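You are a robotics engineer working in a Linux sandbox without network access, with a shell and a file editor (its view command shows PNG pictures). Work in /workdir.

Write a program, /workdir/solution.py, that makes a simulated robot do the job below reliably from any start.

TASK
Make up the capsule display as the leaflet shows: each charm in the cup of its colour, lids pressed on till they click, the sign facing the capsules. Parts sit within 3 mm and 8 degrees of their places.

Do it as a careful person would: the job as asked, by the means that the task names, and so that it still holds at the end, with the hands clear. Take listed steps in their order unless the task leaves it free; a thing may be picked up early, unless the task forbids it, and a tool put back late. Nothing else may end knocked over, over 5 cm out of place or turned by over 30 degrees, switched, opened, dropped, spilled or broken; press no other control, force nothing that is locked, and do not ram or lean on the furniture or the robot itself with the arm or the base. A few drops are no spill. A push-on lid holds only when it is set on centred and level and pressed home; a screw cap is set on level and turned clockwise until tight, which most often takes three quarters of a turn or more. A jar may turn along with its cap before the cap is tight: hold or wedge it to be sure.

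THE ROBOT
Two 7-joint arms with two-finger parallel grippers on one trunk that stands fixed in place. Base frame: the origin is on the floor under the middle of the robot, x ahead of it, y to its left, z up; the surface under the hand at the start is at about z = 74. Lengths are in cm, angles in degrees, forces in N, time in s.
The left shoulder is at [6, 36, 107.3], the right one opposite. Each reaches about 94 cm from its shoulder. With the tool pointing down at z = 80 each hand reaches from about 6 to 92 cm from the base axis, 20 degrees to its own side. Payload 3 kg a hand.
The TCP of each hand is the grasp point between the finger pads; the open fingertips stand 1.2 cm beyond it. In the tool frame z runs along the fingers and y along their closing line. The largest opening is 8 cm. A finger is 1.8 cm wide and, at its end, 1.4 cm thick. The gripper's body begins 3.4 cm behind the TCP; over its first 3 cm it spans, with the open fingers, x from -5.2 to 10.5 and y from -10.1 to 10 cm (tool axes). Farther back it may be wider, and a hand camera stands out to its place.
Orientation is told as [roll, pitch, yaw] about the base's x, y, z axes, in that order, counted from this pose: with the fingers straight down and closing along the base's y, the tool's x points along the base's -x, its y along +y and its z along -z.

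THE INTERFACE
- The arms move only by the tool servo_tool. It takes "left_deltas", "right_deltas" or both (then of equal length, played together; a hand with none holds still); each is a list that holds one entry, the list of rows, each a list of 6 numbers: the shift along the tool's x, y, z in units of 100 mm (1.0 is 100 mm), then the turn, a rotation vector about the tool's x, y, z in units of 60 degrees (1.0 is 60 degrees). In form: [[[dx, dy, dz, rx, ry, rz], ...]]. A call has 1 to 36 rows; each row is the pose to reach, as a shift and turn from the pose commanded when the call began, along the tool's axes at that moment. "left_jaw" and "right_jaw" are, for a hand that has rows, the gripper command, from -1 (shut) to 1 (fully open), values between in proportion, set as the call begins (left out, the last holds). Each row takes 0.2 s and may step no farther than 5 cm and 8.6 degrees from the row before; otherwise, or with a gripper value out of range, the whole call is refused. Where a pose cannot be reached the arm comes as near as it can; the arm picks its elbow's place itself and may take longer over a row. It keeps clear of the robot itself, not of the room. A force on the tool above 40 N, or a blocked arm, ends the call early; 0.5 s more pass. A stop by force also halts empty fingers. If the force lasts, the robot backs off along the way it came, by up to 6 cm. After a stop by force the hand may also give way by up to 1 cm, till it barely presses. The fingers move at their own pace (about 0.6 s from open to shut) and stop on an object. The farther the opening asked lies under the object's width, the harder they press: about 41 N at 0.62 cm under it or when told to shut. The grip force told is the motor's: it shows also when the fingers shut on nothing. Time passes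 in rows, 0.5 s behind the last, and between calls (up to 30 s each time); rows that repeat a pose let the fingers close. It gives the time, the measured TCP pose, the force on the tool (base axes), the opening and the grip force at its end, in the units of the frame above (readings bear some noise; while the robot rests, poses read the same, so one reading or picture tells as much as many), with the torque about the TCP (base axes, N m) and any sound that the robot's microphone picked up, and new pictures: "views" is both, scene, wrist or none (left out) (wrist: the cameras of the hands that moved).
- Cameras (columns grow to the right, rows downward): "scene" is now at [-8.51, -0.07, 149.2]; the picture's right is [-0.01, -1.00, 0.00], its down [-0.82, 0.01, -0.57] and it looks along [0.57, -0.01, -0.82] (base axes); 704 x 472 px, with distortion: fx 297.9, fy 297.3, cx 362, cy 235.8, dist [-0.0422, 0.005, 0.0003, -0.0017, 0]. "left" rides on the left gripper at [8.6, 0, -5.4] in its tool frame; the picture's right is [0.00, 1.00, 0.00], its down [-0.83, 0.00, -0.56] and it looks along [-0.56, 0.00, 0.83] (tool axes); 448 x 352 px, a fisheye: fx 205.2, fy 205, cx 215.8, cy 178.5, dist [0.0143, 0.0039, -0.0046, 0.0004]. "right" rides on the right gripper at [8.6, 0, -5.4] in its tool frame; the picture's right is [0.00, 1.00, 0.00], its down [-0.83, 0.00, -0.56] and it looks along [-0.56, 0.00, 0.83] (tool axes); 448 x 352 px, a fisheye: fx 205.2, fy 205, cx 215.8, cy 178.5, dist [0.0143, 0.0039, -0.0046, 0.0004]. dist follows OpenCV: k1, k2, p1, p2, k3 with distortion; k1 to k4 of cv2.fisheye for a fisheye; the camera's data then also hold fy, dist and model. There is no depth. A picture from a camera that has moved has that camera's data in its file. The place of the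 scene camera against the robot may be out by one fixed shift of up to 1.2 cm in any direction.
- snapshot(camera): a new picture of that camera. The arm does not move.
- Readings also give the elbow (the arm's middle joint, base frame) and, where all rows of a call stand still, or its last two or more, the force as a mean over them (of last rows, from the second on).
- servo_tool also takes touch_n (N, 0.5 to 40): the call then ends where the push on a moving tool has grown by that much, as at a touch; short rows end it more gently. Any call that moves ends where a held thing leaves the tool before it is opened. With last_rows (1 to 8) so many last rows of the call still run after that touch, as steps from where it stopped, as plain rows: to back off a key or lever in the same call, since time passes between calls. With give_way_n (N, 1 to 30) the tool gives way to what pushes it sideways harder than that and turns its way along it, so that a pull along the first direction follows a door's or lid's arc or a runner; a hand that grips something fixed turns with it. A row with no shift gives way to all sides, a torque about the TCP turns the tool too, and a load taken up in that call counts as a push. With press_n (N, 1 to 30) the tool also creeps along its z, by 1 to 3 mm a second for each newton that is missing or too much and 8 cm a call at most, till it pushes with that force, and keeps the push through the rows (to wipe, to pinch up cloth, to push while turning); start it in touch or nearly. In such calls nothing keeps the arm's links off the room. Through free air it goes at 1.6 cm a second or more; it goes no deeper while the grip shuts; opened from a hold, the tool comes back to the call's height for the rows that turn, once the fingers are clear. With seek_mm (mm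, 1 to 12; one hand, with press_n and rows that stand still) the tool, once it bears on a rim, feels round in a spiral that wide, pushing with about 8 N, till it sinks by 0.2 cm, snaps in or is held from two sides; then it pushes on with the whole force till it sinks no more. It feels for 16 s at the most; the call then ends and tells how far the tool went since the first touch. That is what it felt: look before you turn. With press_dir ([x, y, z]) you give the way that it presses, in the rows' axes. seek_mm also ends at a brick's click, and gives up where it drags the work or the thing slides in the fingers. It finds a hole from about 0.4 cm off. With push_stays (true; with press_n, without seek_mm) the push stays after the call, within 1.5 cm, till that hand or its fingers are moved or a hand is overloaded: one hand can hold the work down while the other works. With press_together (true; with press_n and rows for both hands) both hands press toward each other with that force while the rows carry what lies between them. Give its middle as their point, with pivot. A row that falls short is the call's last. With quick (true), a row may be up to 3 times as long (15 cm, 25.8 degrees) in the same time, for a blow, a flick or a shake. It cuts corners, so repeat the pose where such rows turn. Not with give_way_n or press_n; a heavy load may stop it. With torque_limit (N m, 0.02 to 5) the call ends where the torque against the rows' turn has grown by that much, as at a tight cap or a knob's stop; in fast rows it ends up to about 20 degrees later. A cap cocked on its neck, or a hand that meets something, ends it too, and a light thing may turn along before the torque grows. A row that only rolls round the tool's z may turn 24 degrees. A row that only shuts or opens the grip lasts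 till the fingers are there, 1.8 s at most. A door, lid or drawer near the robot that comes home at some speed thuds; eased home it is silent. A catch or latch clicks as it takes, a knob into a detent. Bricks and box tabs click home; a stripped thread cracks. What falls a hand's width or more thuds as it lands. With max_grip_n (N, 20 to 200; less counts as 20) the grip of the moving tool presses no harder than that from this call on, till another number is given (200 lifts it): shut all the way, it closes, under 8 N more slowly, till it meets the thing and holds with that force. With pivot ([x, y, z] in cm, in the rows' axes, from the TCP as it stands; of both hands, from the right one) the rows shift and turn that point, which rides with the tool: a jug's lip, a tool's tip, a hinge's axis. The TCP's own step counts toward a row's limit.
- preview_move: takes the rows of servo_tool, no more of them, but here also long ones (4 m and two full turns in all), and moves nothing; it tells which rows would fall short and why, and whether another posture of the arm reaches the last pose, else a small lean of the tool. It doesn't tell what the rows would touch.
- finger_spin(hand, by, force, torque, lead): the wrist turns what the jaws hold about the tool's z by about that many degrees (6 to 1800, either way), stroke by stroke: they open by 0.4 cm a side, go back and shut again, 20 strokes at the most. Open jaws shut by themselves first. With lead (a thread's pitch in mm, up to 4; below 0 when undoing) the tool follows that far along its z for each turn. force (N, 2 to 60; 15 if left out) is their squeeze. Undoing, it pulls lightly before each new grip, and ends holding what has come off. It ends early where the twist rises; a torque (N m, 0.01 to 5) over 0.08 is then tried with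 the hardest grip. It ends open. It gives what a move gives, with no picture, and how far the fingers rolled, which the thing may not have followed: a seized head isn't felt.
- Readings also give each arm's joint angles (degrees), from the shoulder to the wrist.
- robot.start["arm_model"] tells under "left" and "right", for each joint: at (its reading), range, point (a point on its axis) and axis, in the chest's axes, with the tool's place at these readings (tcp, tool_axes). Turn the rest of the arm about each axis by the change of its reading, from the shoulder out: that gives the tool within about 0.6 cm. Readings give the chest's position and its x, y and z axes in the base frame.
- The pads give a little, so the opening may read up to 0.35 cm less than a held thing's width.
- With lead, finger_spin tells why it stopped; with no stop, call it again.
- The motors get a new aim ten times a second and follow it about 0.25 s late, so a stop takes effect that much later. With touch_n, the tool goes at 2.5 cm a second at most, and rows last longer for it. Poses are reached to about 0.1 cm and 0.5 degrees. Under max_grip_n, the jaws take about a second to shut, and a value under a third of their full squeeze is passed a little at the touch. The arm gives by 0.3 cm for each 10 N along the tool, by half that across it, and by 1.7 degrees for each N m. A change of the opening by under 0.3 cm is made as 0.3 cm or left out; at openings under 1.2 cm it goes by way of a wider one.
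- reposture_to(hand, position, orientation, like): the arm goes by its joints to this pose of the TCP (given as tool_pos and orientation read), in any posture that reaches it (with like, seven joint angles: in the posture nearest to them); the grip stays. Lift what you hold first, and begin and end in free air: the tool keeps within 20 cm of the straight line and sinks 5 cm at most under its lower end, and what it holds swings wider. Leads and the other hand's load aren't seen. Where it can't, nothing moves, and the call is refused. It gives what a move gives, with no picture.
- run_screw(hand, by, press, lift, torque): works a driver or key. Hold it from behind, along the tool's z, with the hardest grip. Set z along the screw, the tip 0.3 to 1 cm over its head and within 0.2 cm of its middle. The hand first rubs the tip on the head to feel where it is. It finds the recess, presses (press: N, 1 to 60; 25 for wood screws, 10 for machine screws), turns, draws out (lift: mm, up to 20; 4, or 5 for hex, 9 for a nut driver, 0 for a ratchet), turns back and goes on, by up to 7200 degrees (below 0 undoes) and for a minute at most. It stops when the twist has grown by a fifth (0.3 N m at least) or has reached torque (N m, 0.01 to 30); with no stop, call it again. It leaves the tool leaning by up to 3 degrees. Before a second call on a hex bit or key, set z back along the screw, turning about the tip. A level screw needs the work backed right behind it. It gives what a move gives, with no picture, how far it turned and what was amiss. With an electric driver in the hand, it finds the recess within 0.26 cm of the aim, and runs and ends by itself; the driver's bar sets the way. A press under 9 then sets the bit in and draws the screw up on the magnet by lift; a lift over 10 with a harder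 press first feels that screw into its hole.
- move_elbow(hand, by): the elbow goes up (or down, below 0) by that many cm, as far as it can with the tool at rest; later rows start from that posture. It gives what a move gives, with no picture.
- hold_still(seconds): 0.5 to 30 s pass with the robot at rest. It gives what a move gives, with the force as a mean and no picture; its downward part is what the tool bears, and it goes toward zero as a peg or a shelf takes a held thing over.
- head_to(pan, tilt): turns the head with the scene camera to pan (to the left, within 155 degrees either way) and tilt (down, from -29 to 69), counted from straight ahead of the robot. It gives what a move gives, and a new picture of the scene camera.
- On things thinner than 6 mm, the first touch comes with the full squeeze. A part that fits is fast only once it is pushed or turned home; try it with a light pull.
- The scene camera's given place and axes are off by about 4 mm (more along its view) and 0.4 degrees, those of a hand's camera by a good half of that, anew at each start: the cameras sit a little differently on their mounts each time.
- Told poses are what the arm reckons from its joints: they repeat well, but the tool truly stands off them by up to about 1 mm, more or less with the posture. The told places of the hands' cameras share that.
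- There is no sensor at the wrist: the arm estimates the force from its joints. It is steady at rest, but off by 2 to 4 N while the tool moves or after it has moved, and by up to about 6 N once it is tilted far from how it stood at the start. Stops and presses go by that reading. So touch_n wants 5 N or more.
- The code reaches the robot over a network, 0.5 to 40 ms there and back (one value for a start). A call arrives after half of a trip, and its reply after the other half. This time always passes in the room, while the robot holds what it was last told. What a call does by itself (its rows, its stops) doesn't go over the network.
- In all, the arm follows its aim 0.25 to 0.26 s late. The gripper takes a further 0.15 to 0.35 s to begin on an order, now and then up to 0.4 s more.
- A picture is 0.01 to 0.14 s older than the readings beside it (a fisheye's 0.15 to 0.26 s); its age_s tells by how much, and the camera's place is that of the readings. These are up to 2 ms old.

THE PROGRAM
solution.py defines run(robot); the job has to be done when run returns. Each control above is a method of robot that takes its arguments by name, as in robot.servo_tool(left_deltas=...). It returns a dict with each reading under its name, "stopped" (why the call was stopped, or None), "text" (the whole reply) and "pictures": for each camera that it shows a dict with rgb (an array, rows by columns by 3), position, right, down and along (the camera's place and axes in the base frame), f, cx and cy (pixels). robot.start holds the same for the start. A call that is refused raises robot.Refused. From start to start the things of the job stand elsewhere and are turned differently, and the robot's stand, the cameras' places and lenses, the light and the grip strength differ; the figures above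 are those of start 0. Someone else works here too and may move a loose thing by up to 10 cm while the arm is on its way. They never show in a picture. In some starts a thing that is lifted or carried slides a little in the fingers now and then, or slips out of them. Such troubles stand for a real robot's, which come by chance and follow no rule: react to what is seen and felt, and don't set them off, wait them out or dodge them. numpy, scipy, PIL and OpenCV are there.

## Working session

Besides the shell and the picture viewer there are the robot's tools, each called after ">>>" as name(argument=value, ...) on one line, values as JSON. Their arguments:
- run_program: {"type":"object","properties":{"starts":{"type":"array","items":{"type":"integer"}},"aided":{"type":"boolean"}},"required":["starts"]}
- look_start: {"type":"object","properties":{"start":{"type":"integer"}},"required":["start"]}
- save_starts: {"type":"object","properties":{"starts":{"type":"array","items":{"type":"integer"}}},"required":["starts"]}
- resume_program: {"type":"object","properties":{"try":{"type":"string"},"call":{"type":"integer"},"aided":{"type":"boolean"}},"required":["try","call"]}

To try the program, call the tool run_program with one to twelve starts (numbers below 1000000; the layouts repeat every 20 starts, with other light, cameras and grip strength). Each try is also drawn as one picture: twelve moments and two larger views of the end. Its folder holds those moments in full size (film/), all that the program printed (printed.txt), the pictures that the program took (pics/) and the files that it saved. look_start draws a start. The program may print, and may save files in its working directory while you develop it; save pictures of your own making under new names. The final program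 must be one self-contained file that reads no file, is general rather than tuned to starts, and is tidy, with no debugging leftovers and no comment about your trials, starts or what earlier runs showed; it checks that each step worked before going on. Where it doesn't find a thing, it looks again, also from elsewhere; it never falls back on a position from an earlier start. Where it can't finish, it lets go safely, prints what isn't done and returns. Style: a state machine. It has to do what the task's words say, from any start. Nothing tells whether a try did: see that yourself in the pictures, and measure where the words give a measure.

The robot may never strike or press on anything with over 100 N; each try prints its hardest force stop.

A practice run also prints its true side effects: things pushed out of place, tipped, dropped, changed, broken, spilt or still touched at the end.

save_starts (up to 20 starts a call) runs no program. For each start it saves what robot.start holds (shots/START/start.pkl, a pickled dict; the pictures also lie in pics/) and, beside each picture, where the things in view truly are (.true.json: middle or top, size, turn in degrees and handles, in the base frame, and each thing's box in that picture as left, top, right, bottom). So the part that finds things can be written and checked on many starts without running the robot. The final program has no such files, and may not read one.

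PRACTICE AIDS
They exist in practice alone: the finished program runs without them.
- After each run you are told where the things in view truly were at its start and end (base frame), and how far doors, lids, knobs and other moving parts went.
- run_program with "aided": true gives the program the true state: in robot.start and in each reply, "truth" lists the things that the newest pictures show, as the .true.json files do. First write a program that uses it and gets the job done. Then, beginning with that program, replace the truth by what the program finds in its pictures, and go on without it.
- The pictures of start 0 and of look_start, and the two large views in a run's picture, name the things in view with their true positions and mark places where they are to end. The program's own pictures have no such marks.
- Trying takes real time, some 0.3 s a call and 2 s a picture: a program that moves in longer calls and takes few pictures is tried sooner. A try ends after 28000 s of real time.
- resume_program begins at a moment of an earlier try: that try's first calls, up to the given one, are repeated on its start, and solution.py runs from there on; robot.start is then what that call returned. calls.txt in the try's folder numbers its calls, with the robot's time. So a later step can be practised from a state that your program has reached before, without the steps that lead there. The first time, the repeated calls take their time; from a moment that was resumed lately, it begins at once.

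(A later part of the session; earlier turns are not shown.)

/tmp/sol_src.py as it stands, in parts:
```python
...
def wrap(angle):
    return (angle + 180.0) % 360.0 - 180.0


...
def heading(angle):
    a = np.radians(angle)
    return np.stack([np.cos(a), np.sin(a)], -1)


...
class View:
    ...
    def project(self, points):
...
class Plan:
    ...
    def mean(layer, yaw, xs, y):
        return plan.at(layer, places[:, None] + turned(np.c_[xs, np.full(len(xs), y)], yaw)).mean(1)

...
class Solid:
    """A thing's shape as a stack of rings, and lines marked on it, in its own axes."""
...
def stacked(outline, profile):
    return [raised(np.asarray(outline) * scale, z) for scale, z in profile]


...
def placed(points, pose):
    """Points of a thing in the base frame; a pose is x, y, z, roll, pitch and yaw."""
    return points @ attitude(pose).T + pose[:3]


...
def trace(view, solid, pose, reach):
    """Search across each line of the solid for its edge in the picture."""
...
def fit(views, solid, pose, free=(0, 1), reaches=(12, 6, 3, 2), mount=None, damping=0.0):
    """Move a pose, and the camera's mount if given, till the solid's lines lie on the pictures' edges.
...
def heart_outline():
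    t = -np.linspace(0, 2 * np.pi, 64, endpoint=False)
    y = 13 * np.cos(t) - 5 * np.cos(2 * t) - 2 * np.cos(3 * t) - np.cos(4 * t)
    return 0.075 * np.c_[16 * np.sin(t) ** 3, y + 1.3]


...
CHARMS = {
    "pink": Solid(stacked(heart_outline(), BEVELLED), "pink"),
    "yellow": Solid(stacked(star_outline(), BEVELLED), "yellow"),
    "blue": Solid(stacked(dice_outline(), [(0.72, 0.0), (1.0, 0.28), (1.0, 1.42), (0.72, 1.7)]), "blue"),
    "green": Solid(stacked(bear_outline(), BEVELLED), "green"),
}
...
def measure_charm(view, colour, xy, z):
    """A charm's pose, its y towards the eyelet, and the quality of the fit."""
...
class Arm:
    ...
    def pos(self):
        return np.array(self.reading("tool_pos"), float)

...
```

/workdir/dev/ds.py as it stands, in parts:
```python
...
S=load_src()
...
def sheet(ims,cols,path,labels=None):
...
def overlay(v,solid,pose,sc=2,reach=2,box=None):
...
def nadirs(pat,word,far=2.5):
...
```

```bash
cd /workdir; sed -n '/-- take (.cup., .yellow/,/-- check_cup (.cup., .yellow/p' runs/016_start3/debug.txt | cut -c1-200 | head -30; echo; grep -n -A12 "locate ('charm', 'green')" runs/016_start3/debug.txt | grep -E "move|measure" | head -8 | cut -c1-260; cat dev/show.py; cat dev/calls.py
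```

```text
-- take ('cup', 'yellow') call 49 pic 18 t 113.8
    SETBACK 1 locate
-- locate ('cup', 'yellow') call 54 pic 18 t 121.3
    measure cup [45.07 31.43 74.    0.    0.    0.  ] None
    SETBACK 2 locate
-- locate ('cup', 'yellow') call 56 pic 19 t 123.6
-- search ('cup', 'yellow') call 56 pic 19 t 123.6
    SETBACK 3 locate
-- locate ('cup', 'yellow') call 60 pic 21 t 129.6
    measure cup [44.17 38.09 74.    0.    0.    0.  ] upright
-- plan ('cup', 'yellow') call 62 pic 22 t 133.7
    move upright left Grip(yaw=340, xy=(0, 0), height=2.7, width=4.7, force=20.0, penalty=0.0, pitch=0.0, play=1.5) -20.0 2.0 -47.01 2.0 None
-- approach ('cup', 'yellow') call 62 pic 22 t 133.7
    measure cup [44.18 38.11 74.    0.    0.    0.  ] upright
    bare [ 0.05 -1.93]
-- take ('cup', 'yellow') call 66 pic 24 t 138.7
    gripped [ 0.    0.04 -0.03] 4.62 18.0
-- carry ('cup', 'yellow') call 71 pic 25 t 145.5
    carried 80.5 4.62
-- seat_cup ('cup', 'yellow') call 73 pic 25 t 156.0
    block [ 0.04  0.03  0.    0.    0.   -0.09] 0.84
    cup down [-0.02  0.04 -0.07] True [-0.3, -0.5, 1.0]
-- check_cup ('cup', 'yellow') call 78 pic 26 t 162.4

216-    measure charm [ 49.99 -19.85  74.     0.     0.   189.92] upright
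218-    move upright right Grip(yaw=260, xy=(0, 0), height=1.75, width=2.4, force=20.0, penalty=0.3, pitch=0, play=1.1) 89.92 1.99 89.92 2.0 [ 44.   -15.5   74.     0.     0.   189.92]
220-    measure charm [ 49.98 -19.86  74.     0.     0.   192.65] upright
230-    measure charm [ 43.84 -15.43  74.     0.     0.   187.53] upright
232-    move upright right Grip(yaw=270, xy=(0, 0.1), height=1.9, width=2.0, force=20.0, penalty=0.0, pitch=0.0, play=1.5) 97.53 2.0 97.53 2.0 [ 44.   -15.5   74.     0.     0.   187.53]
234-    measure charm [ 43.84 -15.42  74.     0.     0.   188.44] upright
244-    measure charm [ 43.9  -15.57  74.     0.     0.   186.61] upright
246-    move upright right Grip(yaw=270, xy=(0, 0.1), height=1.9, width=2.0, force=20.0, penalty=0.0, pitch=0.0, play=1.5) 96.61 2.0 96.61 2.0 [ 44.   -15.5   74.     0.     0.   186.61]
from ds import *
# usage: show.py scale cols name:k name:k ...
sc,cols=float(sys.argv[1]),int(sys.argv[2]); ims=[];lab=[]; C={}
for a in sys.argv[3:]:
    n,ks=a.split(':')
    if n not in C: C[n]=pickle.load(open(f'/workdir/runs/{n}/log.pkl','rb'))
    for k in ks.split(','):
        l=C[n][int(k)]; ims.append(cv2.resize(l['pic']['rgb'],None,fx=sc,fy=sc,interpolation=cv2.INTER_CUBIC)); lab.append(f"{n[4:]} {k} {l['tag']}")
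sheet(ims,cols,'/workdir/v/a.png',lab)
import pickle,sys,numpy as np
name,a,b=sys.argv[1],int(sys.argv[2]),int(sys.argv[3])
st,C=pickle.load(open(f'/workdir/runs/{name}/calls.pkl','rb'))
for k in range(a,min(b,len(C))):
    n,kw,r=C[k]
    if n=='snapshot': print(k,'snap',kw['camera']); continue
    h='left' if 'left_deltas' in kw or kw.get('hand')=='left' else 'right'
    o={x:y for x,y in kw.items() if 'deltas' not in x}
    print(k,n[:5],h[0],len(kw.get(h+'_deltas',[[]])[0]),o,r.get(h+'_tool_pos'),r.get(h+'_orientation'),'w',r.get(h+'_grip_width'),'F',r.get(h+'_force'),'J',np.round(r.get(h+'_joint angles',[])).astype(int).tolist() if 'j' in sys.argv[4:] else '',(r.get('stopped') or '')[:70],r.get('heard',''))
    if 't' in sys.argv[4:]: print('    ',r['text'][:400].replace('\n',' | '))
```

```bash
cd /workdir; grep -n -B8 -A28 "RAISED stopped in row 6" runs/016_start7/debug.txt | cut -c1-200; grep -n -B12 -A8 -m1 "RAISED the block" runs/016_start7/debug.txt | cut -c1-200
```

```text
194-    gripped [ 0.06 -0.06 -0.01] 4.23 24.9
195--- carry ('lid', 'yellow') call 235 pic 72 t 498.9
196-    carried 81.15 4.62
197--- press_lid ('lid', 'yellow') call 236 pic 72 t 504.1
198-    block [-0.07  0.05  0.    0.    0.    0.2 ] 0.97
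199-    lid down [ 0.05 -0.08  0.49] True [0.1, -0.8, 2.2]
200-    press 10.0 [ 0.08 -0.01  0.4 ] [-2.2, -0.6, 9.8] 4.62 
201-    press 24.0 [0.1  0.05 0.29] [-7.6, -4.1, 24.2] 4.62 
202:    RAISED stopped in row 6 (right hand): the force on the tool passed its limit at 40 N (the readings are from after the stop); the commanded pose is now the measured one
203--- recover ('lid', 'yellow') call 242 pic 73 t 512.2
204-    SETBACK 2 carry
205--- carry ('lid', 'yellow') call 243 pic 73 t 513.5
206-    carried 81.15 4.62
207--- press_lid ('lid', 'yellow') call 244 pic 73 t 515.4
208-    block [ 0.03  0.03  0.    0.    0.   -0.05] 0.98
209-    lid down [ 0.07  0.1  -0.13] False [-2.5, 0.5, 3.2]
210-    press 10.0 [ 0.09  0.14 -0.16] [-3.4, -0.6, 9.3] 4.62 
211-    press 24.0 [ 0.07  0.16 -0.26] [-7.6, -3.9, 25.5] 4.62 snap
212--- check_lid ('lid', 'yellow') call 251 pic 74 t 526.3
213-    block [-0.05  0.01  0.    0.    0.    0.01] 1.0
214-    lid on snap
215--- choose ('lid', 'yellow') call 253 pic 75 t 528.5
216--- locate ('lid', 'blue') call 254 pic 75 t 534.2
217-    measure lid [ 58.17 -35.24  74.     0.     0.     0.  ] upright
218--- plan ('lid', 'blue') call 256 pic 76 t 538.0
219-    move upright right Grip(yaw=320, xy=(0, 0), height=1.45, width=4.7, force=30.0, penalty=0.0, pitch=0.0, play=1.5) -40.0 2.0 -60.02 2.0 None
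220--- approach ('lid', 'blue') call 256 pic 76 t 538.0
221-    measure lid [ 58.24 -35.2   74.     0.     0.     0.  ] upright
222-    bare [-0.05 -0.07]
223--- take ('lid', 'blue') call 260 pic 78 t 547.1
224-    gripped [ 0.1  -0.06  0.11] 4.31 26.3
225--- carry ('lid', 'blue') call 265 pic 79 t 555.0
226-    carried 81.15 4.68
227--- press_lid ('lid', 'blue') call 266 pic 79 t 561.4
228-    block [ 0.06 -0.02  0.    0.    0.   -0.09] 0.97
229-    lid down [ 0.1  -0.05  0.22] True [0.1, 0.5, 3.2]
230-    press 10.0 [ 0.14 -0.    0.17] [-2.2, -0.2, 9.3] 4.7 
246-    measure lid [ 59.26 -42.91  74.     0.     0.     0.  ] upright
247--- plan ('lid', 'green') call 283 pic 85 t 589.7
248-    move upright right Grip(yaw=40, xy=(0, 0), height=1.45, width=4.7, force=30.0, penalty=0.0, pitch=0.0, play=1.5) 40.0 0.8 39.89 1.13 None
249--- approach ('lid', 'green') call 283 pic 85 t 589.7
250-    measure lid [ 59.3  -42.99  74.     0.     0.     0.  ] upright
251-    bare [-0.04 -0.05]
252--- take ('lid', 'green') call 287 pic 87 t 599.7
253-    gripped [-0.03 -0.05  0.03] 4.28 25.1
254--- carry ('lid', 'green') call 292 pic 88 t 607.7
255-    carried 81.15 4.65
256--- press_lid ('lid', 'green') call 293 pic 88 t 613.2
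257-    block [ 0.35 -0.01  0.    0.    0.   -1.42] 0.45
258:    RAISED the block has moved
259--- recover ('lid', 'green') call 294 pic 89 t 613.2
260-    SETBACK 5 find_block
261--- find_block ('lid', 'green') call 295 pic 89 t 614.6
262-    block [ 0.03 -0.07  0.    0.    0.    0.09] 1.0
263--- carry ('lid', 'green') call 299 pic 91 t 619.8
264-    carried 81.15 4.65
265--- press_lid ('lid', 'green') call 300 pic 91 t 625.7
266-    block [ 0.31  0.07  0.    0.    0.   -1.44] 0.45
```

```bash
cd /workdir/dev; python show.py 1.1 3 016_start3:16,17,45 016_start7:72,88,91; python calls.py 016_start3 44 54 | cut -c1-220;  python calls.py 016_start7 235 252 | cut -c1-220
```

```text
44 snap left
45 servo l 7 {'left_jaw': 1.0} [52.45, 30.15, 80.93] [0.2, -0.1, -9.9] w 8.0 F [-0.9, -0.3, -0.1] J   
46 snap left
47 servo l 8 {'left_jaw': 1.0} [44.98, 31.44, 79.38] [0.2, -0.1, -9.9] w 8.0 F [0.7, -1.4, -0.2] J   
48 snap left
49 servo l 4 {'left_jaw': 0.55} [44.98, 31.45, 79.38] [0.2, -0.1, -9.9] w 6.2 F [0.8, -1.5, -0.2] J   
50 servo l 1 {} [44.99, 31.45, 78.96] [0.2, -0.1, -9.9] w 6.2 F [0.9, 0.4, -0.4] J   
51 servo l 6 {'touch_n': 7.0} [45.06, 31.34, 77.37] [0.3, -0.1, -9.9] w 6.2 F [0.0, -1.1, 1.3] J  stopped in row 6 (left hand): the force on the tool changed by as much 
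52 servo l 5 {'left_jaw': 0.55} [45.06, 31.34, 77.37] [0.3, -0.1, -9.9] w 6.2 F [-0.1, -0.9, 0.7] J   
53 servo l 5 {} [45.05, 31.34, 81.34] [0.2, -0.1, -9.9] w 6.2 F [0.4, -0.7, 0.3] J   
235 servo r 23 {} [57.89, -5.64, 81.08] [-0.1, 0.0, 59.9] w 4.62 F [-0.1, 1.0, 0.4] J   
236 snap right
237 servo r 1 {} [57.87, -5.63, 80.87] [-0.1, 0.0, 59.9] w 4.62 F [-0.1, 1.6, 1.8] J   
238 servo r 9 {'touch_n': 6.0} [57.88, -5.61, 79.49] [0.0, 0.0, 59.9] w 4.62 F [0.1, -0.8, 2.2] J  stopped in row 7 (right hand): the force on the tool changed by as muc 
239 servo r 6 {'press_n': 10.0} [57.91, -5.54, 79.4] [0.2, -0.2, 59.9] w 4.62 F [-2.2, -0.6, 9.8] J   
240 servo r 6 {'press_n': 24.0} [57.93, -5.48, 79.29] [0.4, -0.3, 60.0] w 4.62 F [-7.6, -4.1, 24.2] J   
241 servo r 6 {'press_n': 28.0} [57.94, -5.44, 78.9] [-0.1, 0.0, 59.9] w 4.62 F [-0.8, 1.2, 4.8] J  stopped in row 6 (right hand): the force on the tool passed its limit  
242 servo r 4 {} [57.86, -5.46, 81.75] [-0.1, 0.0, 59.9] w 4.62 F [-1.8, 1.8, 0.6] J   
243 servo r 6 {} [57.87, -5.44, 81.17] [-0.1, 0.0, 59.9] w 4.62 F [-0.2, 3.1, 1.2] J   
244 snap right
245 servo r 1 {} [57.98, -5.43, 80.98] [-0.1, 0.0, 59.9] w 4.62 F [-0.9, 1.3, 1.1] J   
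246 servo r 9 {'touch_n': 6.0} [57.93, -5.4, 78.87] [0.0, 0.0, 59.9] w 4.62 F [-2.5, 0.5, 3.2] J   
247 servo r 6 {'press_n': 10.0} [57.95, -5.36, 78.84] [-0.1, -0.1, 59.9] w 4.62 F [-3.4, -0.6, 9.3] J   
248 servo r 6 {'press_n': 24.0} [57.93, -5.34, 78.74] [-0.1, -0.1, 59.9] w 4.62 F [-7.6, -3.9, 25.5] J   snap
249 servo r 5 {'right_jaw': 0.405} [57.91, -5.37, 78.77] [-0.1, 0.0, 59.9] w 5.63 F [-0.2, 0.0, 0.7] J   
250 servo r 5 {} [57.91, -5.41, 81.69] [-0.1, 0.0, 59.8] w 5.63 F [-0.1, 2.2, 0.7] J   
251 servo r 8 {'right_jaw': 1.0} [61.79, 0.99, 83.06] [0.1, -0.3, 59.9] w 8.01 F [1.0, 1.6, 1.6] J   
```

View /workdir/v/a.png

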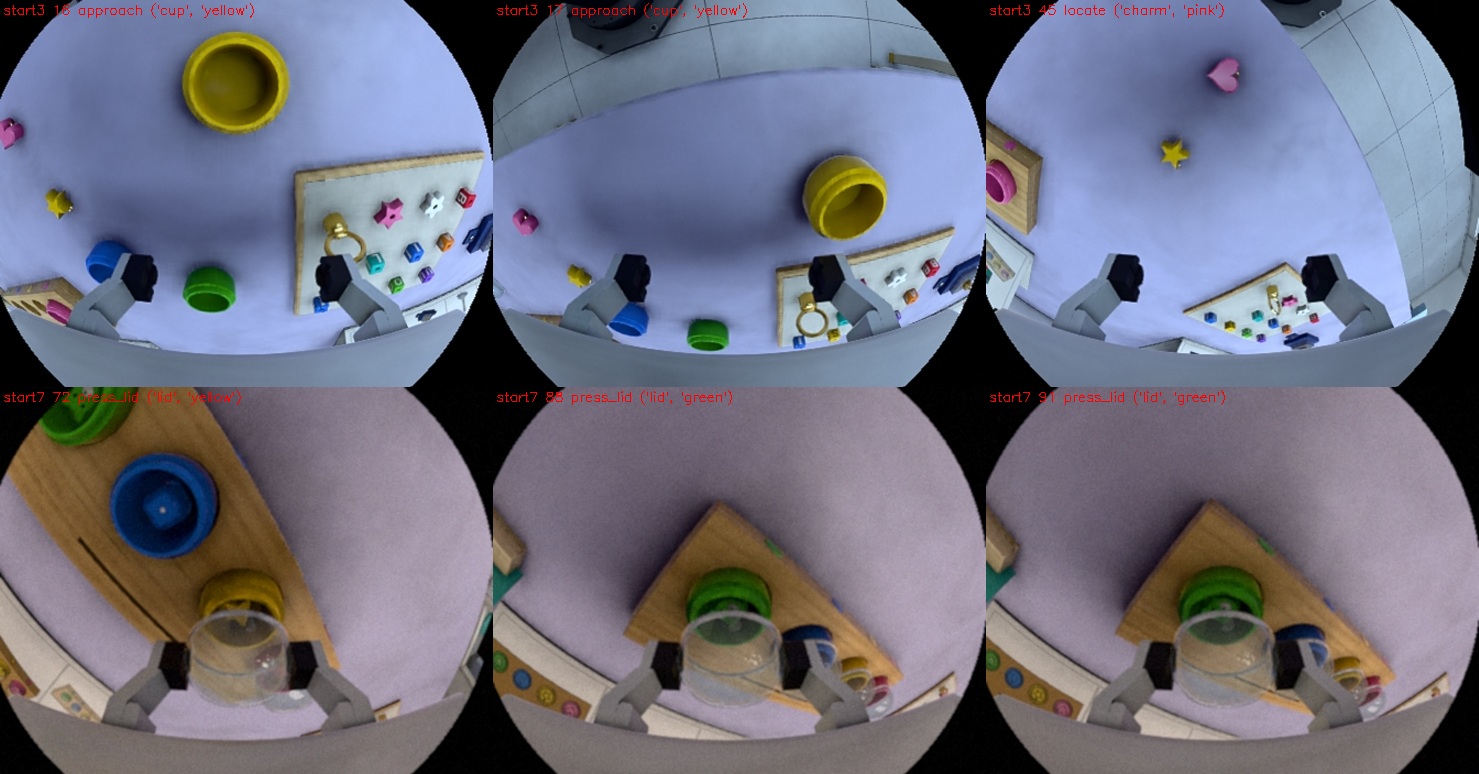

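```bash
cd /workdir; grep -h -A1 "bare" runs/016_start3/debug.txt | grep bare | head -4; for f in runs/01[0-6]*/debug.txt; do awk -v n=$(basename $(dirname $f)) '/lid down/{printf "\n%s %s", n, $0} /    press /{printf " | %s %s %s %s %s", $2,$4,$5,$6,$NF}' $f; done | sed 's/    lid down//; s/True.*\] |/T |/' | cut -c1-150; echo; grep -h -A1 -E "^-- (seat_cup|drop_charm|press_lid|slot_sign)" runs/01[4-6]*/debug.txt | grep block | awk '{print $NF}' | sort -n | tr '\n' ' '; cd dev; python show.py 1.2 3 016_start3:44,46,58 016_start0:37,54,66
```

```text
    bare [1.18 0.53]
    bare [-0.13  0.16]
    bare [ 0.05 -1.93]
    bare [-0.99  0.75]

014_start0  [0.04 0.05 0.15] T | 10.0 0.1 -0.02 0.12] 4.73 | 24.0 0.1 -0.06 -0.11] snap
014_start0  [0.05 0.01 0.13] T | 10.0 0.1 -0.04 0.06] 4.64 | 24.0 0.08 -0.08 -0.06] snap
014_start0  [0.04 0.03 0.21] T | 10.0 0.07 -0. 0.16] 4.7 | 24.0 0.12 -0.04 -0.2 snap
014_start2  [ 0.12 -0.01  0.09] T | 10.0 0.03 0.06] [-0.9, 4.76 | 24.0 0.13 0.06 -0.09] snap
014_start2  [ 0.02 -0.05  0.03] T | 10.0 0.07 -0.09 -0.01] 4.76 | 24.0 0.06 -0.11 -0.17] snap
014_start2  [ 0.05 -0.06  1.56] T | 10.0 0.12 -0.23 1.33] 4.38 | 24.0 0.2 -0.33 1.21] 4.38 | 30.0 0.23 -0.35 1.22] 4.38
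014_start7  [-0.03 -0.12  0.04] T | 10.0 0.02 -0.14 -0.01] 4.62 | 24.0 0.04 -0.12 -0.14] snap
014_start7  [-0.03  0.15  0.24] T | 10.0 0.15 0.17] [-1.9, 4.62 | 24.0 0.2 0.04] [-5.2, snap
014_start7  [ 0.03 -0.01  0.5 ] T | 10.0 0.01 0.46] [-3.4, 4.62 | 24.0 0.02 0.35] [-6.6, 4.62
014_start7  [0.01 0.1  0.32] T | 10.0 0.1 0.28] [1.2, 4.62 | 24.0 0.13 0.26] [-3.0, 4.62 | 30.0 0.17 0.24] [-6.2, 4.62
016_start0  [-0.03  0.02  0.25] T | 10.0 0.08 -0.04 0.21] 4.73 | 24.0 0.07 -0.06 -0.08] snap
016_start0  [-0.07 -0.01  0.05] T | 10.0 0.04 -0.05 -0. 4.64 | 24.0 0.09 -0.09 -0.14] snap
016_start0  [-0.05  0.13  0.18] T | 10.0 0.12 0.12] [-3.6, 4.66 | 24.0 0.04 0.08 -0.18] snap
016_start0  [ 0.05 -0.07  0.24] T | 10.0 0.05 -0.05 0.2 4.72 | 24.0 0.08 -0.16 -0.11] snap
016_start7  [ 0.06 -0.01  0.21] T | 10.0 0.08 -0.08 0.14] 4.62 | 24.0 0.07 -0.12 0.01] snap
016_start7  [ 0.05 -0.08  0.49] T | 10.0 0.08 -0.01 0.4 4.62 | 24.0 0.05 0.29] [-7.6, 4.62
016_start7  [ 0.07  0.1  -0.13] False [-2.5, 0.5, 3.2] | 10.0 0.09 0.14 -0.16] 4.62 | 24.0 0.07 0.16 -0.26] snap
016_start7  [ 0.1  -0.05  0.22] T | 10.0 0.14 -0. 0.17] 4.7 | 24.0 0.09 -0.03 -0.05] snap

0.11 0.4 0.43 0.43 0.45 0.45 0.45 0.45 0.45 0.46 0.46 0.78 0.8 0.83 0.84 0.85 0.86 0.86 0.88 0.88 0.89 0.9 0.9 0.92 0.93 0.93 0.93 0.93 0.93 0.94 0.94 0.94 0.95 0.95 0.95 0.95 0.95 0.96 0.96 0.96 0.96 0.96 0.96 0.96 0.97 0.97 0.97 0.97 0.97 0.97 0.97 0.97 0.97 0.98 0.98 0.98 0.98 0.98 0.98 0.99 0.99 0.99 0.99 0.99 1.0 1.0 1.0 1.0 1.0 1.0 1.0 1.0 1.0 1.0 1.0 1.0 1.0 1.0 
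```

View /workdir/v/a.png

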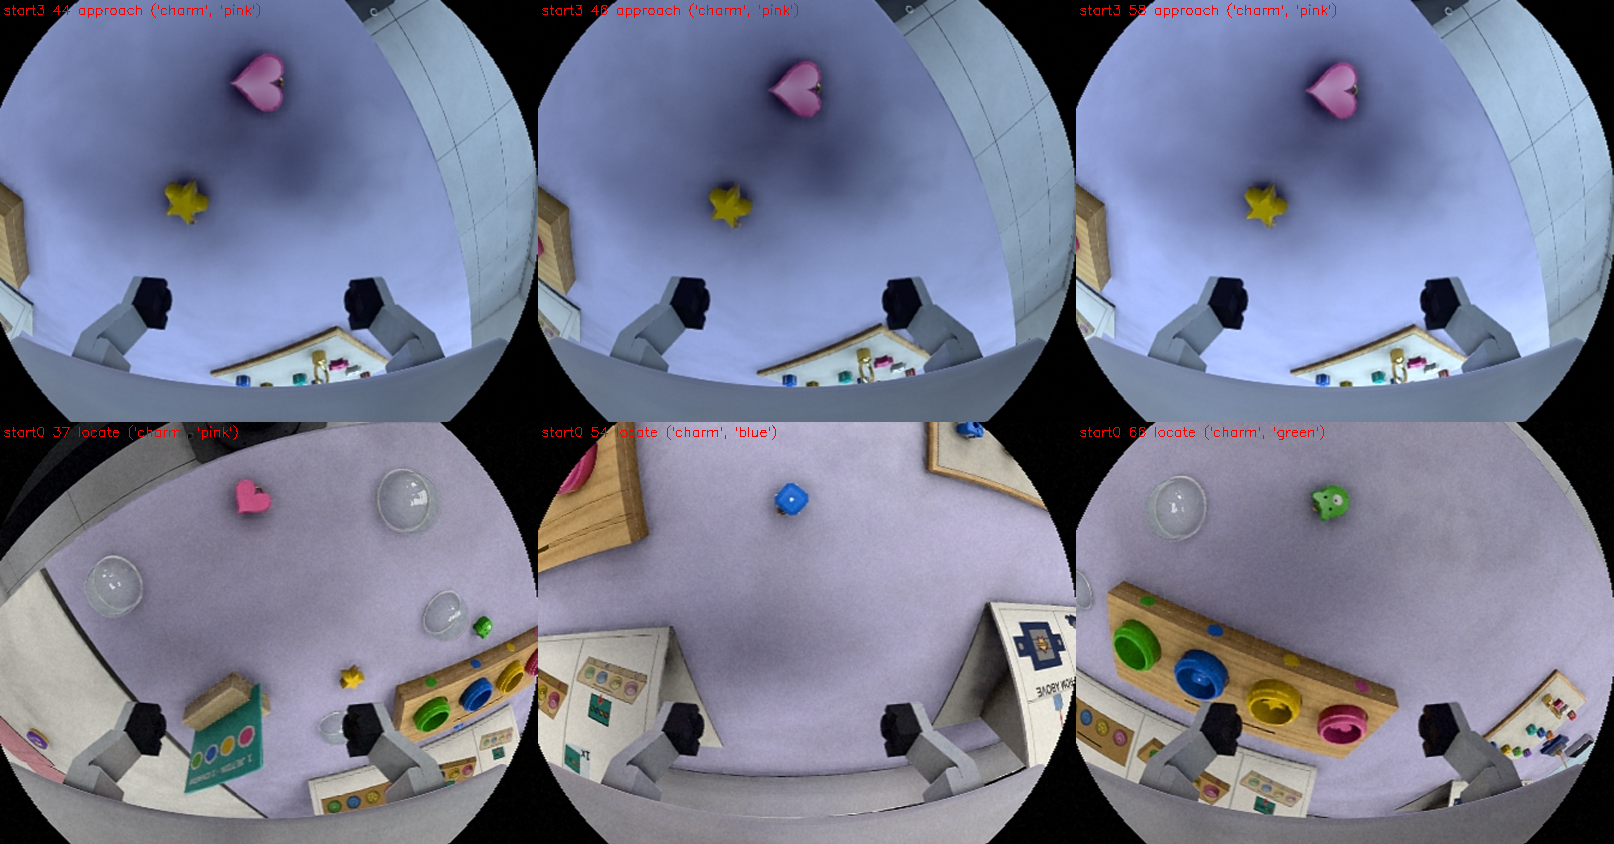

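```bash
cd /workdir/dev; cat ds.py base.py | head -120; cat t_lie.py
```

```text
import pickle,glob,sys,os,time
import numpy as np, cv2
def load_src(*names):
    g={}
    src=''.join(open(f).read() for f in sorted(glob.glob('/workdir/src/*.py')))
    import types
    m=types.ModuleType('sol'); sys.modules['sol']=m
    open('/tmp/sol_src.py','w').write(src)
    exec(compile(src,'/tmp/sol_src.py','exec'),m.__dict__)
    return m
S=load_src()
def mkview(l):
    if l['cam']=='scene': return S.View(l['pic'])
    st=l['state'];h=l['cam']
    R=S.Rotation.from_euler('xyz',st[h+'_orientation'],degrees=True).as_matrix()@S.TOOL_DOWN
    return S.View(l['pic'],(np.array(st[h+'_tool_pos']),R,st[h+'_grip_width']))
def logs(pat): return {os.path.basename(os.path.dirname(f)):pickle.load(open(f,'rb')) for f in sorted(glob.glob(f'/workdir/runs/{pat}/log.pkl'))}
def sheet(ims,cols,path,labels=None):
    h=max(i.shape[0] for i in ims);w=max(i.shape[1] for i in ims); out=[]
    for k,i in enumerate(ims):
        if i.ndim==2: i=np.dstack([i]*3)
        o=np.zeros((h,w,3),np.uint8); o[:i.shape[0],:i.shape[1]]=np.clip(i,0,255)
        if labels: cv2.putText(o,str(labels[k]),(3,14),0,0.45,(255,0,0),1)
        out.append(o)
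    while len(out)%cols: out.append(out[0]*0)
    cv2.imwrite(path,np.vstack([np.hstack(out[k:k+cols]) for k in range(0,len(out),cols)])[...,::-1])
def crop(v,P,r,sc):
    c=v.project(P); M=np.array([[sc,0,(r-c[0])*sc],[0,sc,(r-c[1])*sc]],float)
    return cv2.warpAffine(v.rgb,M,(int(2*r*sc),int(2*r*sc)),flags=cv2.INTER_CUBIC), (lambda uv:(np.asarray(uv)-c+r)*sc)
def starts():
    out={}
    for s in range(20):
        st=pickle.load(open(f'/workdir/shots/{s}/start.pkl','rb'))
        import json
        f=glob.glob(f'/workdir/shots/{s}/**/*scene*.true.json',recursive=True)[0]
        T=json.load(open(f)); out[s]=(st,T)
    return out
def draw(v,im,P,col,closed=True,sc=1,off=(0,0)):
    cv2.polylines(im,[np.rint(((v.project(P)-off)+0.5)*sc*8-4).astype(np.int32)],closed,col,1,cv2.LINE_AA,3)
def calib(log,hand,verbose=False):
    ls=[l for l in log if l['cam']==hand and l['tag'] in('block','high')]; vs=[mkview(l) for l in ls]
    tb=[t for t in log[0]['truth'] if 'block' in t['name']][0]
    m=np.zeros(6); pose=S.standing(np.array(tb['centre'][:2])+[0.5,-0.5],74,tb['yaw']+1)
    pose,q=S.fit(vs,S.block_solid(),pose,(0,1,5),(20,12))
    pose,q=S.fit(vs,S.block_solid(),pose,(0,1,5),(10,6,3,2),mount=m)
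    return m,pose,q,vs,tb
def overlay(v,solid,pose,sc=2,reach=2,box=None):
    im=cv2.resize(np.clip(v.rgb*(150/np.median(v.rgb)),0,255).astype(np.uint8),None,fx=sc,fy=sc,interpolation=cv2.INTER_CUBIC)
    e=S.trace(v,solid,pose,reach); uv=v.project(S.placed(e[:,:3],pose)); d=e[:,5]-(uv*e[:,3:5]).sum(1)
    for p,n,dd,w in zip(uv,e[:,3:5],d,e[:,6]):
        cv2.circle(im,tuple(np.rint(((p+.5)*sc-.5)*4).astype(int)),3,(255,0,0) if abs(dd)>0.9 else (0,0,0) if w<0.2 else (0,255,255),-1,cv2.LINE_AA,2)
    if box:
        c=v.project(S.placed(solid.rings.mean((0,1)),pose))*sc; M=np.array([[1,0,box*sc-c[0]],[0,1,box*sc-c[1]]])
        im=cv2.warpAffine(im,np.rint(M),(2*box*sc,2*box*sc))
    return im
import re
def mounts(name):
    M=pickle.load(open('/workdir/dev/mounts.pkl','rb'))
    if (name,'left') in M: return {h:M[name,h] for h in('left','right')}
    f=f'/workdir/runs/{name}/debug.txt'
    txt=open(f if os.path.exists(f) else f'/workdir/runs/{name}/printed.txt').read()
    ms=re.findall(r'calib .*\] \[([-0-9. e]+)\]',txt)
    return dict(zip(('left','right'),[np.array(m.split(),float) for m in ms]))
def nadirs(pat,word,far=2.5):
    "views with a thing whose name holds word (on the table) nearly under the camera"
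    out=[]
    for f in sorted(glob.glob(f'/workdir/runs/{pat}/log.pkl')):
        name=f.split('/')[-2]; log=pickle.load(open(f,'rb')); M=mounts(name)
        for k,l in enumerate(log):
            if l['cam']=='scene' or not l['truth'] or l['cam'] not in M: continue
            for t in l['truth']:
                if word in t['name'] and t['foot_top_z'][0]<74.1 and np.linalg.norm(np.array(t['centre'][:2])-l['pic']['position'][:2])<far and l['pic']['position'][2]<94:
                    v=mkview(l).remount(M[l['cam']])
                    if v.shows(S.raised(t['centre'][:2]+S.circle(2.6,12),75)).all(): out.append((f'{name[4:]}:{k}',v,t))
    return out
import math, pickle
import numpy as np, cv2
from scipy.spatial.transform import Rotation as Rot

R_DOWN = np.diag([-1.0, 1.0, -1.0])
def rpy(r,p,y): return Rot.from_euler('xyz',[r,p,y],degrees=True).as_matrix()@R_DOWN
class Bot:
    def __init__(s, robot):
        s.r=robot; s.last=dict(robot.start); s.log=[]
    def upd(s,rep):
        s.last.update(rep); s.rep=rep
        return rep
    def pose(s,h):
        return np.array(s.last[h+'_tool_pos'],float), rpy(*s.last[h+'_orientation'])
    def move(s,h,p=None,R=None,step=4.0,turn=7.5,hold=0,jaw=None,**kw):
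        p0,R0=s.pose(h)
        p=p0 if p is None else np.array(p,float); R=R0 if R is None else R
        d=R0.T@(p-p0); rv=Rot.from_matrix(R0.T@R).as_rotvec(degrees=True)
        n=max(1,math.ceil(np.linalg.norm(d)/step),math.ceil(np.linalg.norm(rv)/turn))
        if n+hold>36:
            s.move(h,(p+p0)/2,R0@Rot.from_rotvec(rv/2,degrees=True).as_matrix(),step,turn,jaw=jaw)
            return s.move(h,p,R,step,turn,hold,**kw)
        rows=[[*(d*k/n/10),*(rv*k/n/60)] for k in range(1,n+1)]
        rows+= [rows[-1]]*hold
        a={h+'_deltas':[[[float(v) for v in r] for r in rows]]}
        if jaw is not None: a[h+'_jaw']=jaw
        return s.upd(s.r.servo_tool(**a,**kw))
    def snap(s,cam,tag=''):
        rep=s.r.snapshot(camera=cam)
        pic=rep['pictures'][cam]
        s.log.append(dict(tag=tag,cam=cam,pic=pic,state={k:v for k,v in s.last.items() if k not in('pictures','arm_model')},truth=rep.get('truth')))
        return pic
    def save(s): pickle.dump(s.log,open('log.pkl','wb'))
    def show(s,h,tag=''):
        l=s.last
        print(tag,'t',l['time'],l[h+'_tool_pos'],l[h+'_orientation'],'F',l[h+'_force'],'w',l[h+'_grip_width'],l[h+'_finger_force'],'stop',s.rep.get('stopped'))
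from ds import *
np.set_printoptions(precision=2,suppress=True,linewidth=200)
rng=np.random.default_rng(0)
COL={'heart':'pink','star':'yellow','dice':'blue','bear':'green'}
N=nadirs('01[0-3]*','lid')+nadirs('00[89]*','lid')
for n,v,t in N:
    xy=np.array(t['centre'][:2])+rng.normal(0,0.25,2)
    r=[S.fit([v],S.LID_RING,S.standing(xy,74+dz),(0,1),(14,6,3,2)) for dz in (0,1.7)]
    p,q=S.fit([v],S.LID_RING,S.standing(xy,74.8),(0,1,2),(14,6,3,2))
    print(n,t['tilt'],round(v.pos[2]),[round(a[1],2) for a in r],p[:3]-[*t['centre'][:2],74],round(q,2))
N=nadirs('013*','cup')
for n,v,t in N:
    xy=np.array(t['centre'][:2])+rng.normal(0,0.25,2)
    tint=v.sample(v.tint,v.project(S.raised(xy+S.circle(1,8),76))).mean(0); col=[c for c in S.COLOURS if S.coloured(tint,c,0.2)][0]
    pose=S.fit([v],S.CUPS[col],S.standing(xy,74),(0,1),(14,6))[0]
    m,q=S.fit([v],S.MOUTH,S.best_pose(v,S.MOUTH,pose,[0.0],0.36),(0,1),(3,2))
    p,q2=S.fit([v],S.CUPS[col],pose+(0,0,S.CUP_H,180,0,0),(0,1),(6,3,2))
    print(n,col,t['tilt'],round(q,2),round(q2,2),p[:2]-t['centre'][:2])
for w,col in COL.items():
  for n,v,t in nadirs('01[0-3]*',w)+nadirs('00[89]*',w):
    if col in('pink','yellow'): continue
    xy=np.array(t['centre'][:2])+rng.normal(0,0.2,2)
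    pose,q=S.measure_charm(v,col,xy,74)
    h=S.CHARMS[col].rings[...,2].max()
    def red(pts): return v.sample(v.soft,v.project(S.placed(S.raised(np.array(pts,float),h),pose)))[:,0]
    def tn(pts): return v.sample(v.tint,v.project(S.placed(S.raised(np.array(pts,float),h),pose)))
    if col=='blue':
        r=red([(0,0),*S.turned([(0.42,0.42)]*4,np.arange(4)*90),*S.circle(0.42,4)])
        print(n,w,t['tilt'],round(v.pos[2]),round(q,2),r.round())
    else:
        print(n,w,t['tilt'],round(v.pos[2]),round(q,2),np.linalg.norm(tn([(0,-0.45),(0.2,-0.5),(-0.2,-0.5),(0,0.7),(0.7,-0.3),(-0.7,-0.3)]),axis=1),tn([(0,-0.45)]))
```

```bash
cd /workdir/dev; cat > t_ch.py <<'E'
from ds import *
np.set_printoptions(precision=2,suppress=True,linewidth=200)
COL={'heart':'pink','star':'yellow','dice':'blue','bear':'green'}
ims=[];lab=[]
for w,col in COL.items():
    N=[x for x in nadirs('01[46]*',w) if x[1].pos[2]<88]; seen=set(); qs=[]
    for n,v,t in N:
        pose,q=S.measure_charm(v,col,np.array(t['centre'][:2]),74); qs.append(round(q,2))
        if n.split(':')[0] not in seen and len(seen)<4:
            seen.add(n.split(':')[0]); ims.append(overlay(v,S.CHARMS[col],pose,5,2,36)); lab.append(f'{n} {q:.2f}')
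    print(w,qs)
    while len(ims)%4: ims.append(ims[-1]*0); lab.append('')
sheet(ims,4,'/workdir/v/a.png',lab)
E
python t_ch.py
```

```text
heart [0.78, 0.73, 0.83, 0.83, 0.83, 0.81, 0.53, 0.45, 0.53, 0.55, 0.55, 0.47, 0.53, 0.58, 0.81]
star [0.99, 0.99, 0.96, 0.96, 0.83, 0.74, 1.0, 0.99]
dice [1.0, 1.0, 0.98, 1.0, 1.0, 1.0, 0.98, 1.0, 0.63, 1.0]
bear [0.92, 0.82, 0.8, 0.92, 0.85, 0.88, 0.78, 0.9, 0.9, 0.9, 0.9, 0.92, 0.92, 0.92, 0.9, 0.95, 0.92, 0.92, 0.88, 0.87, 0.9, 0.92, 0.97, 0.93, 0.92, 0.9, 0.82, 0.8, 0.95, 0.92, 0.87, 0.87, 0.9]
```

View /workdir/v/a.png

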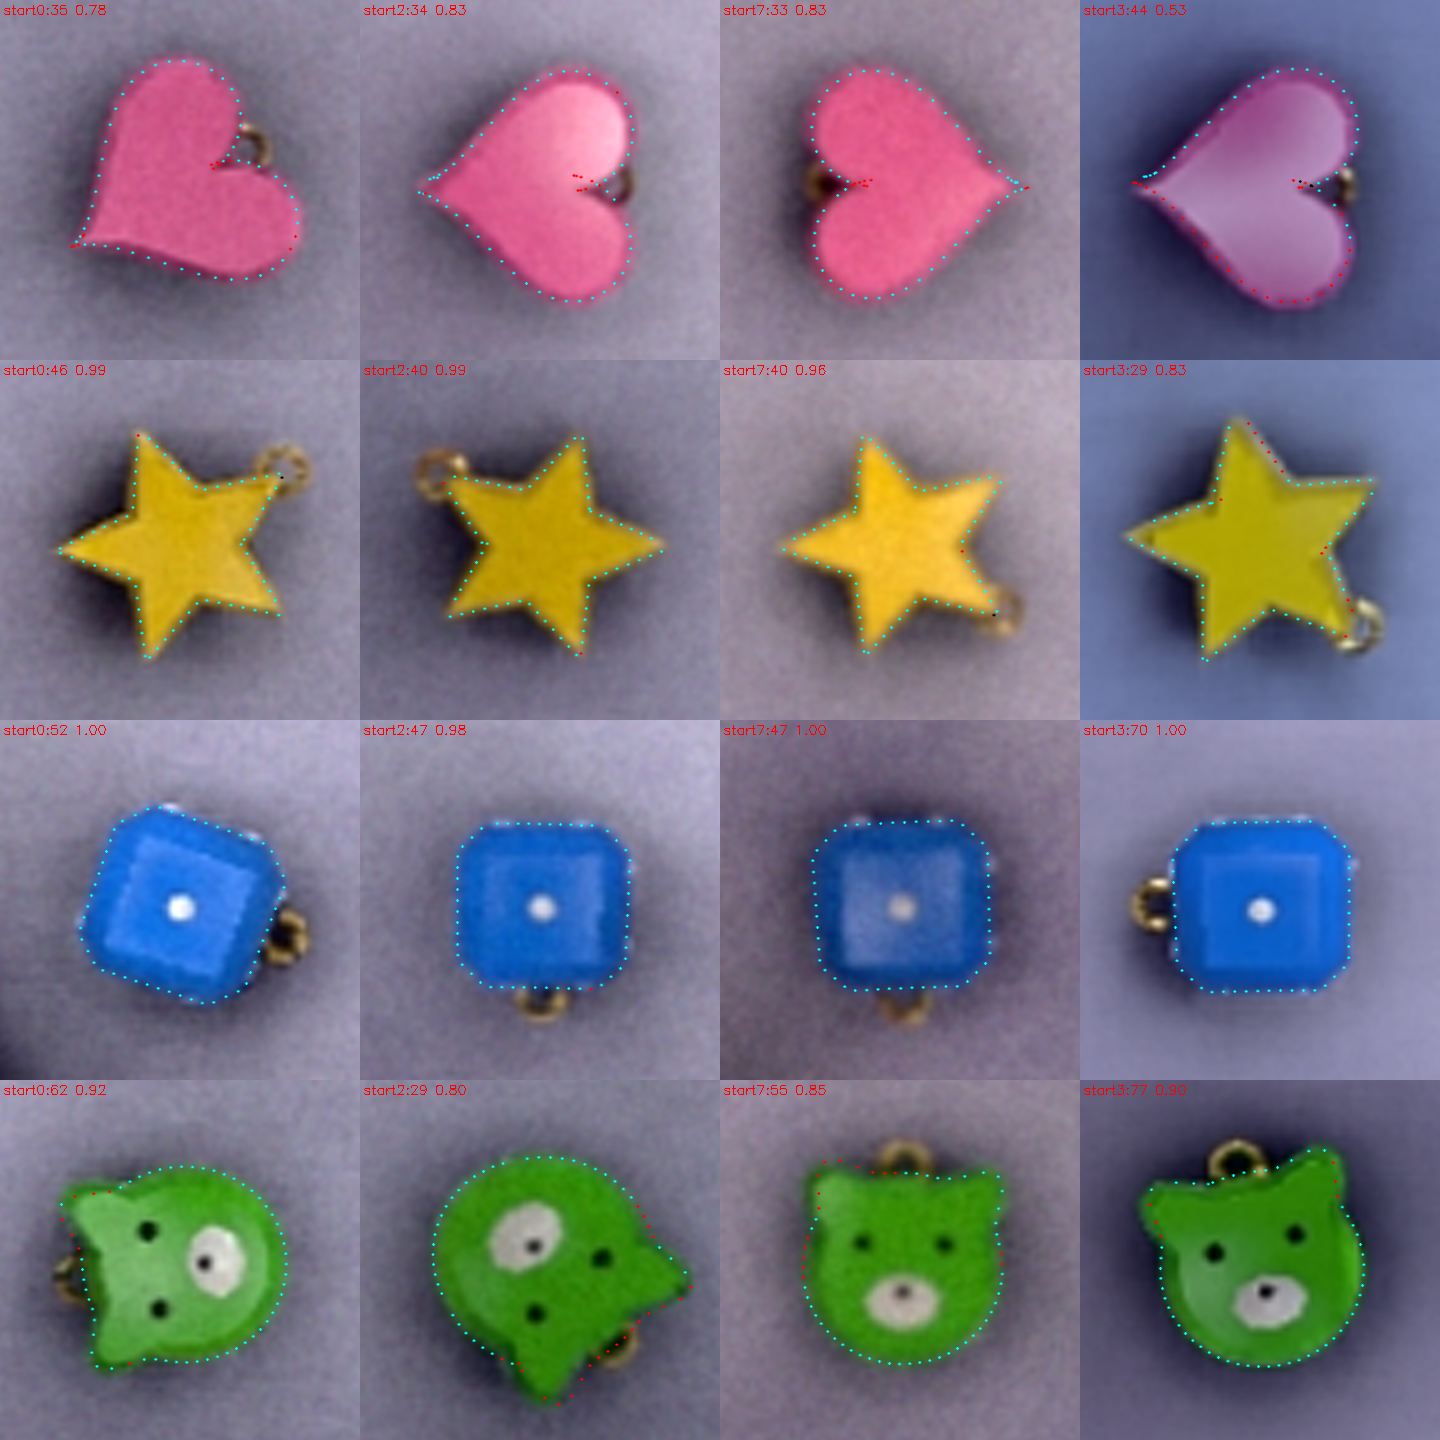

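```bash
cd /workdir/dev; cat > t_ch2.py <<'E'
from ds import *
np.set_printoptions(precision=2,suppress=True,linewidth=200)
def heart(sc):
    t=-np.linspace(0,2*np.pi,400,endpoint=False)
    y=13*np.cos(t)-5*np.cos(2*t)-2*np.cos(3*t)-np.cos(4*t)
    P=np.c_[16*np.sin(t)**3,y+1.3]*sc
    run=np.r_[0,np.cumsum(np.linalg.norm(np.diff(P,axis=0),axis=1))]
    return P[np.searchsorted(run,np.linspace(0.25,run[-1]-0.25,56))]
def bear(a=0.38,at=39,w=12.0,p=2,r=1.0):
    an=np.arange(0,360,6.0); return S.heading(an)*(r+a*np.exp(-np.abs((np.abs(an-90)-at)/w)**p))[:,None]
def test(w,col,outl):
    S.CHARMS[col]=S.Solid(S.stacked(outl,S.BEVELLED),col); qs=[];es=[];ds=[]
    for n,v,t in NN[w]:
        pose,q=S.fit([v],S.CHARMS[col],P0[n,w],(0,1,5),(4,2)); qs.append(q); es.append(S.wrap(pose[5]-t['yaw']))
        e=S.trace(v,S.CHARMS[col],pose,2); uv=v.project(S.placed(e[:,:3],pose)); d=e[:,5]-(uv*e[:,3:5]).sum(1); ds.append([np.median(d),np.abs(d).mean()])
    return f'q mean {np.mean(qs):.2f} min {np.min(qs):.2f} yaw err {np.mean(es):.1f} +- {np.std(es):.1f} max {np.abs(es).max():.1f} d {np.mean(ds,0)}'
NN={w:nadirs('01[0-6]*',w) for w in('heart','bear')}
for w in NN:
    C={}; NN[w]=[x for x in NN[w] if x[2]['tilt']<5 and C.setdefault(x[0].split(':')[0],[]).append(1) is None and len(C[x[0].split(':')[0]])<=4]; print(w,len(NN[w]))
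P0={(n,w):S.measure_charm(v,c,np.array(t['centre'][:2]),74)[0] for w,c in(('heart','pink'),('bear','green')) for n,v,t in NN[w]}
print(test('heart','pink',S.heart_outline()))
for sc in(0.075,0.076,0.077): print(sc,test('heart','pink',heart(sc)))
for kw in [{},dict(w=15),dict(at=41),dict(at=41,w=14),dict(at=41,w=14,a=0.36),dict(at=43,w=14,a=0.36),dict(at=41,w=14,a=0.36,r=1.01),dict(at=40,w=13,a=0.4)]: print(kw,test('bear','green',bear(**kw)))
E
python t_ch2.py
```

```text
heart 23
bear 27
q mean 0.78 min 0.47 yaw err -0.3 +- 0.8 max 2.1 d [0.32 0.6 ]
0.075 q mean 0.92 min 0.52 yaw err -0.4 +- 0.9 max 2.8 d [0.34 0.41]
0.076 q mean 0.96 min 0.71 yaw err -0.3 +- 0.8 max 2.7 d [0.16 0.28]
0.077 q mean 0.97 min 0.82 yaw err -0.1 +- 0.5 max 1.9 d [-0.01  0.23]
{} q mean 0.89 min 0.75 yaw err -0.4 +- 2.8 max 5.0 d [-0.31  0.44]
{'w': 15} q mean 0.90 min 0.78 yaw err -0.9 +- 3.1 max 5.5 d [-0.36  0.48]
{'at': 41} q mean 0.95 min 0.78 yaw err -0.4 +- 1.0 max 2.6 d [-0.26  0.36]
{'at': 41, 'w': 14} q mean 0.93 min 0.77 yaw err -0.5 +- 1.6 max 4.1 d [-0.34  0.39]
{'at': 41, 'w': 14, 'a': 0.36} q mean 0.93 min 0.78 yaw err -0.5 +- 1.5 max 3.9 d [-0.32  0.39]
{'at': 43, 'w': 14, 'a': 0.36} q mean 0.94 min 0.77 yaw err -0.5 +- 1.1 max 2.9 d [-0.29  0.36]
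{'at': 41, 'w': 14, 'a': 0.36, 'r': 1.01} q mean 0.87 min 0.72 yaw err -0.5 +- 2.3 max 4.8 d [-0.42  0.49]
{'at': 40, 'w': 13, 'a': 0.4} q mean 0.92 min 0.77 yaw err -0.4 +- 2.0 max 3.6 d [-0.34  0.42]
```

```bash
cd /workdir/dev; sed -i '/^print(test(.heart/d; /^for sc in/d; /^for kw in/d' t_ch2.py; cat >> t_ch2.py <<'E'
for kw in [dict(at=42,r=.985),dict(at=42,r=.985,a=.4),dict(at=42,r=.985,a=.4,w=13),dict(at=43,r=.985,a=.4),dict(at=42,r=.98,a=.42),dict(at=42,r=.985,a=.38,p=2.5)]: print(kw,test('bear','green',bear(**kw)))
E
python t_ch2.py
```

```text
heart 23
bear 27
{'at': 42, 'r': 0.985} q mean 0.98 min 0.90 yaw err -0.5 +- 0.8 max 2.5 d [-0.06  0.23]
{'at': 42, 'r': 0.985, 'a': 0.4} q mean 0.99 min 0.90 yaw err -0.4 +- 0.6 max 1.8 d [-0.09  0.22]
{'at': 42, 'r': 0.985, 'a': 0.4, 'w': 13} q mean 0.99 min 0.90 yaw err -0.4 +- 0.6 max 1.3 d [-0.13  0.21]
{'at': 43, 'r': 0.985, 'a': 0.4} q mean 0.98 min 0.90 yaw err -0.4 +- 0.6 max 1.4 d [-0.08  0.22]
{'at': 42, 'r': 0.98, 'a': 0.42} q mean 0.99 min 0.92 yaw err -0.4 +- 0.6 max 1.3 d [-0.04  0.2 ]
{'at': 42, 'r': 0.985, 'a': 0.38, 'p': 2.5} q mean 0.98 min 0.90 yaw err -0.5 +- 0.7 max 2.3 d [-0.07  0.23]
```

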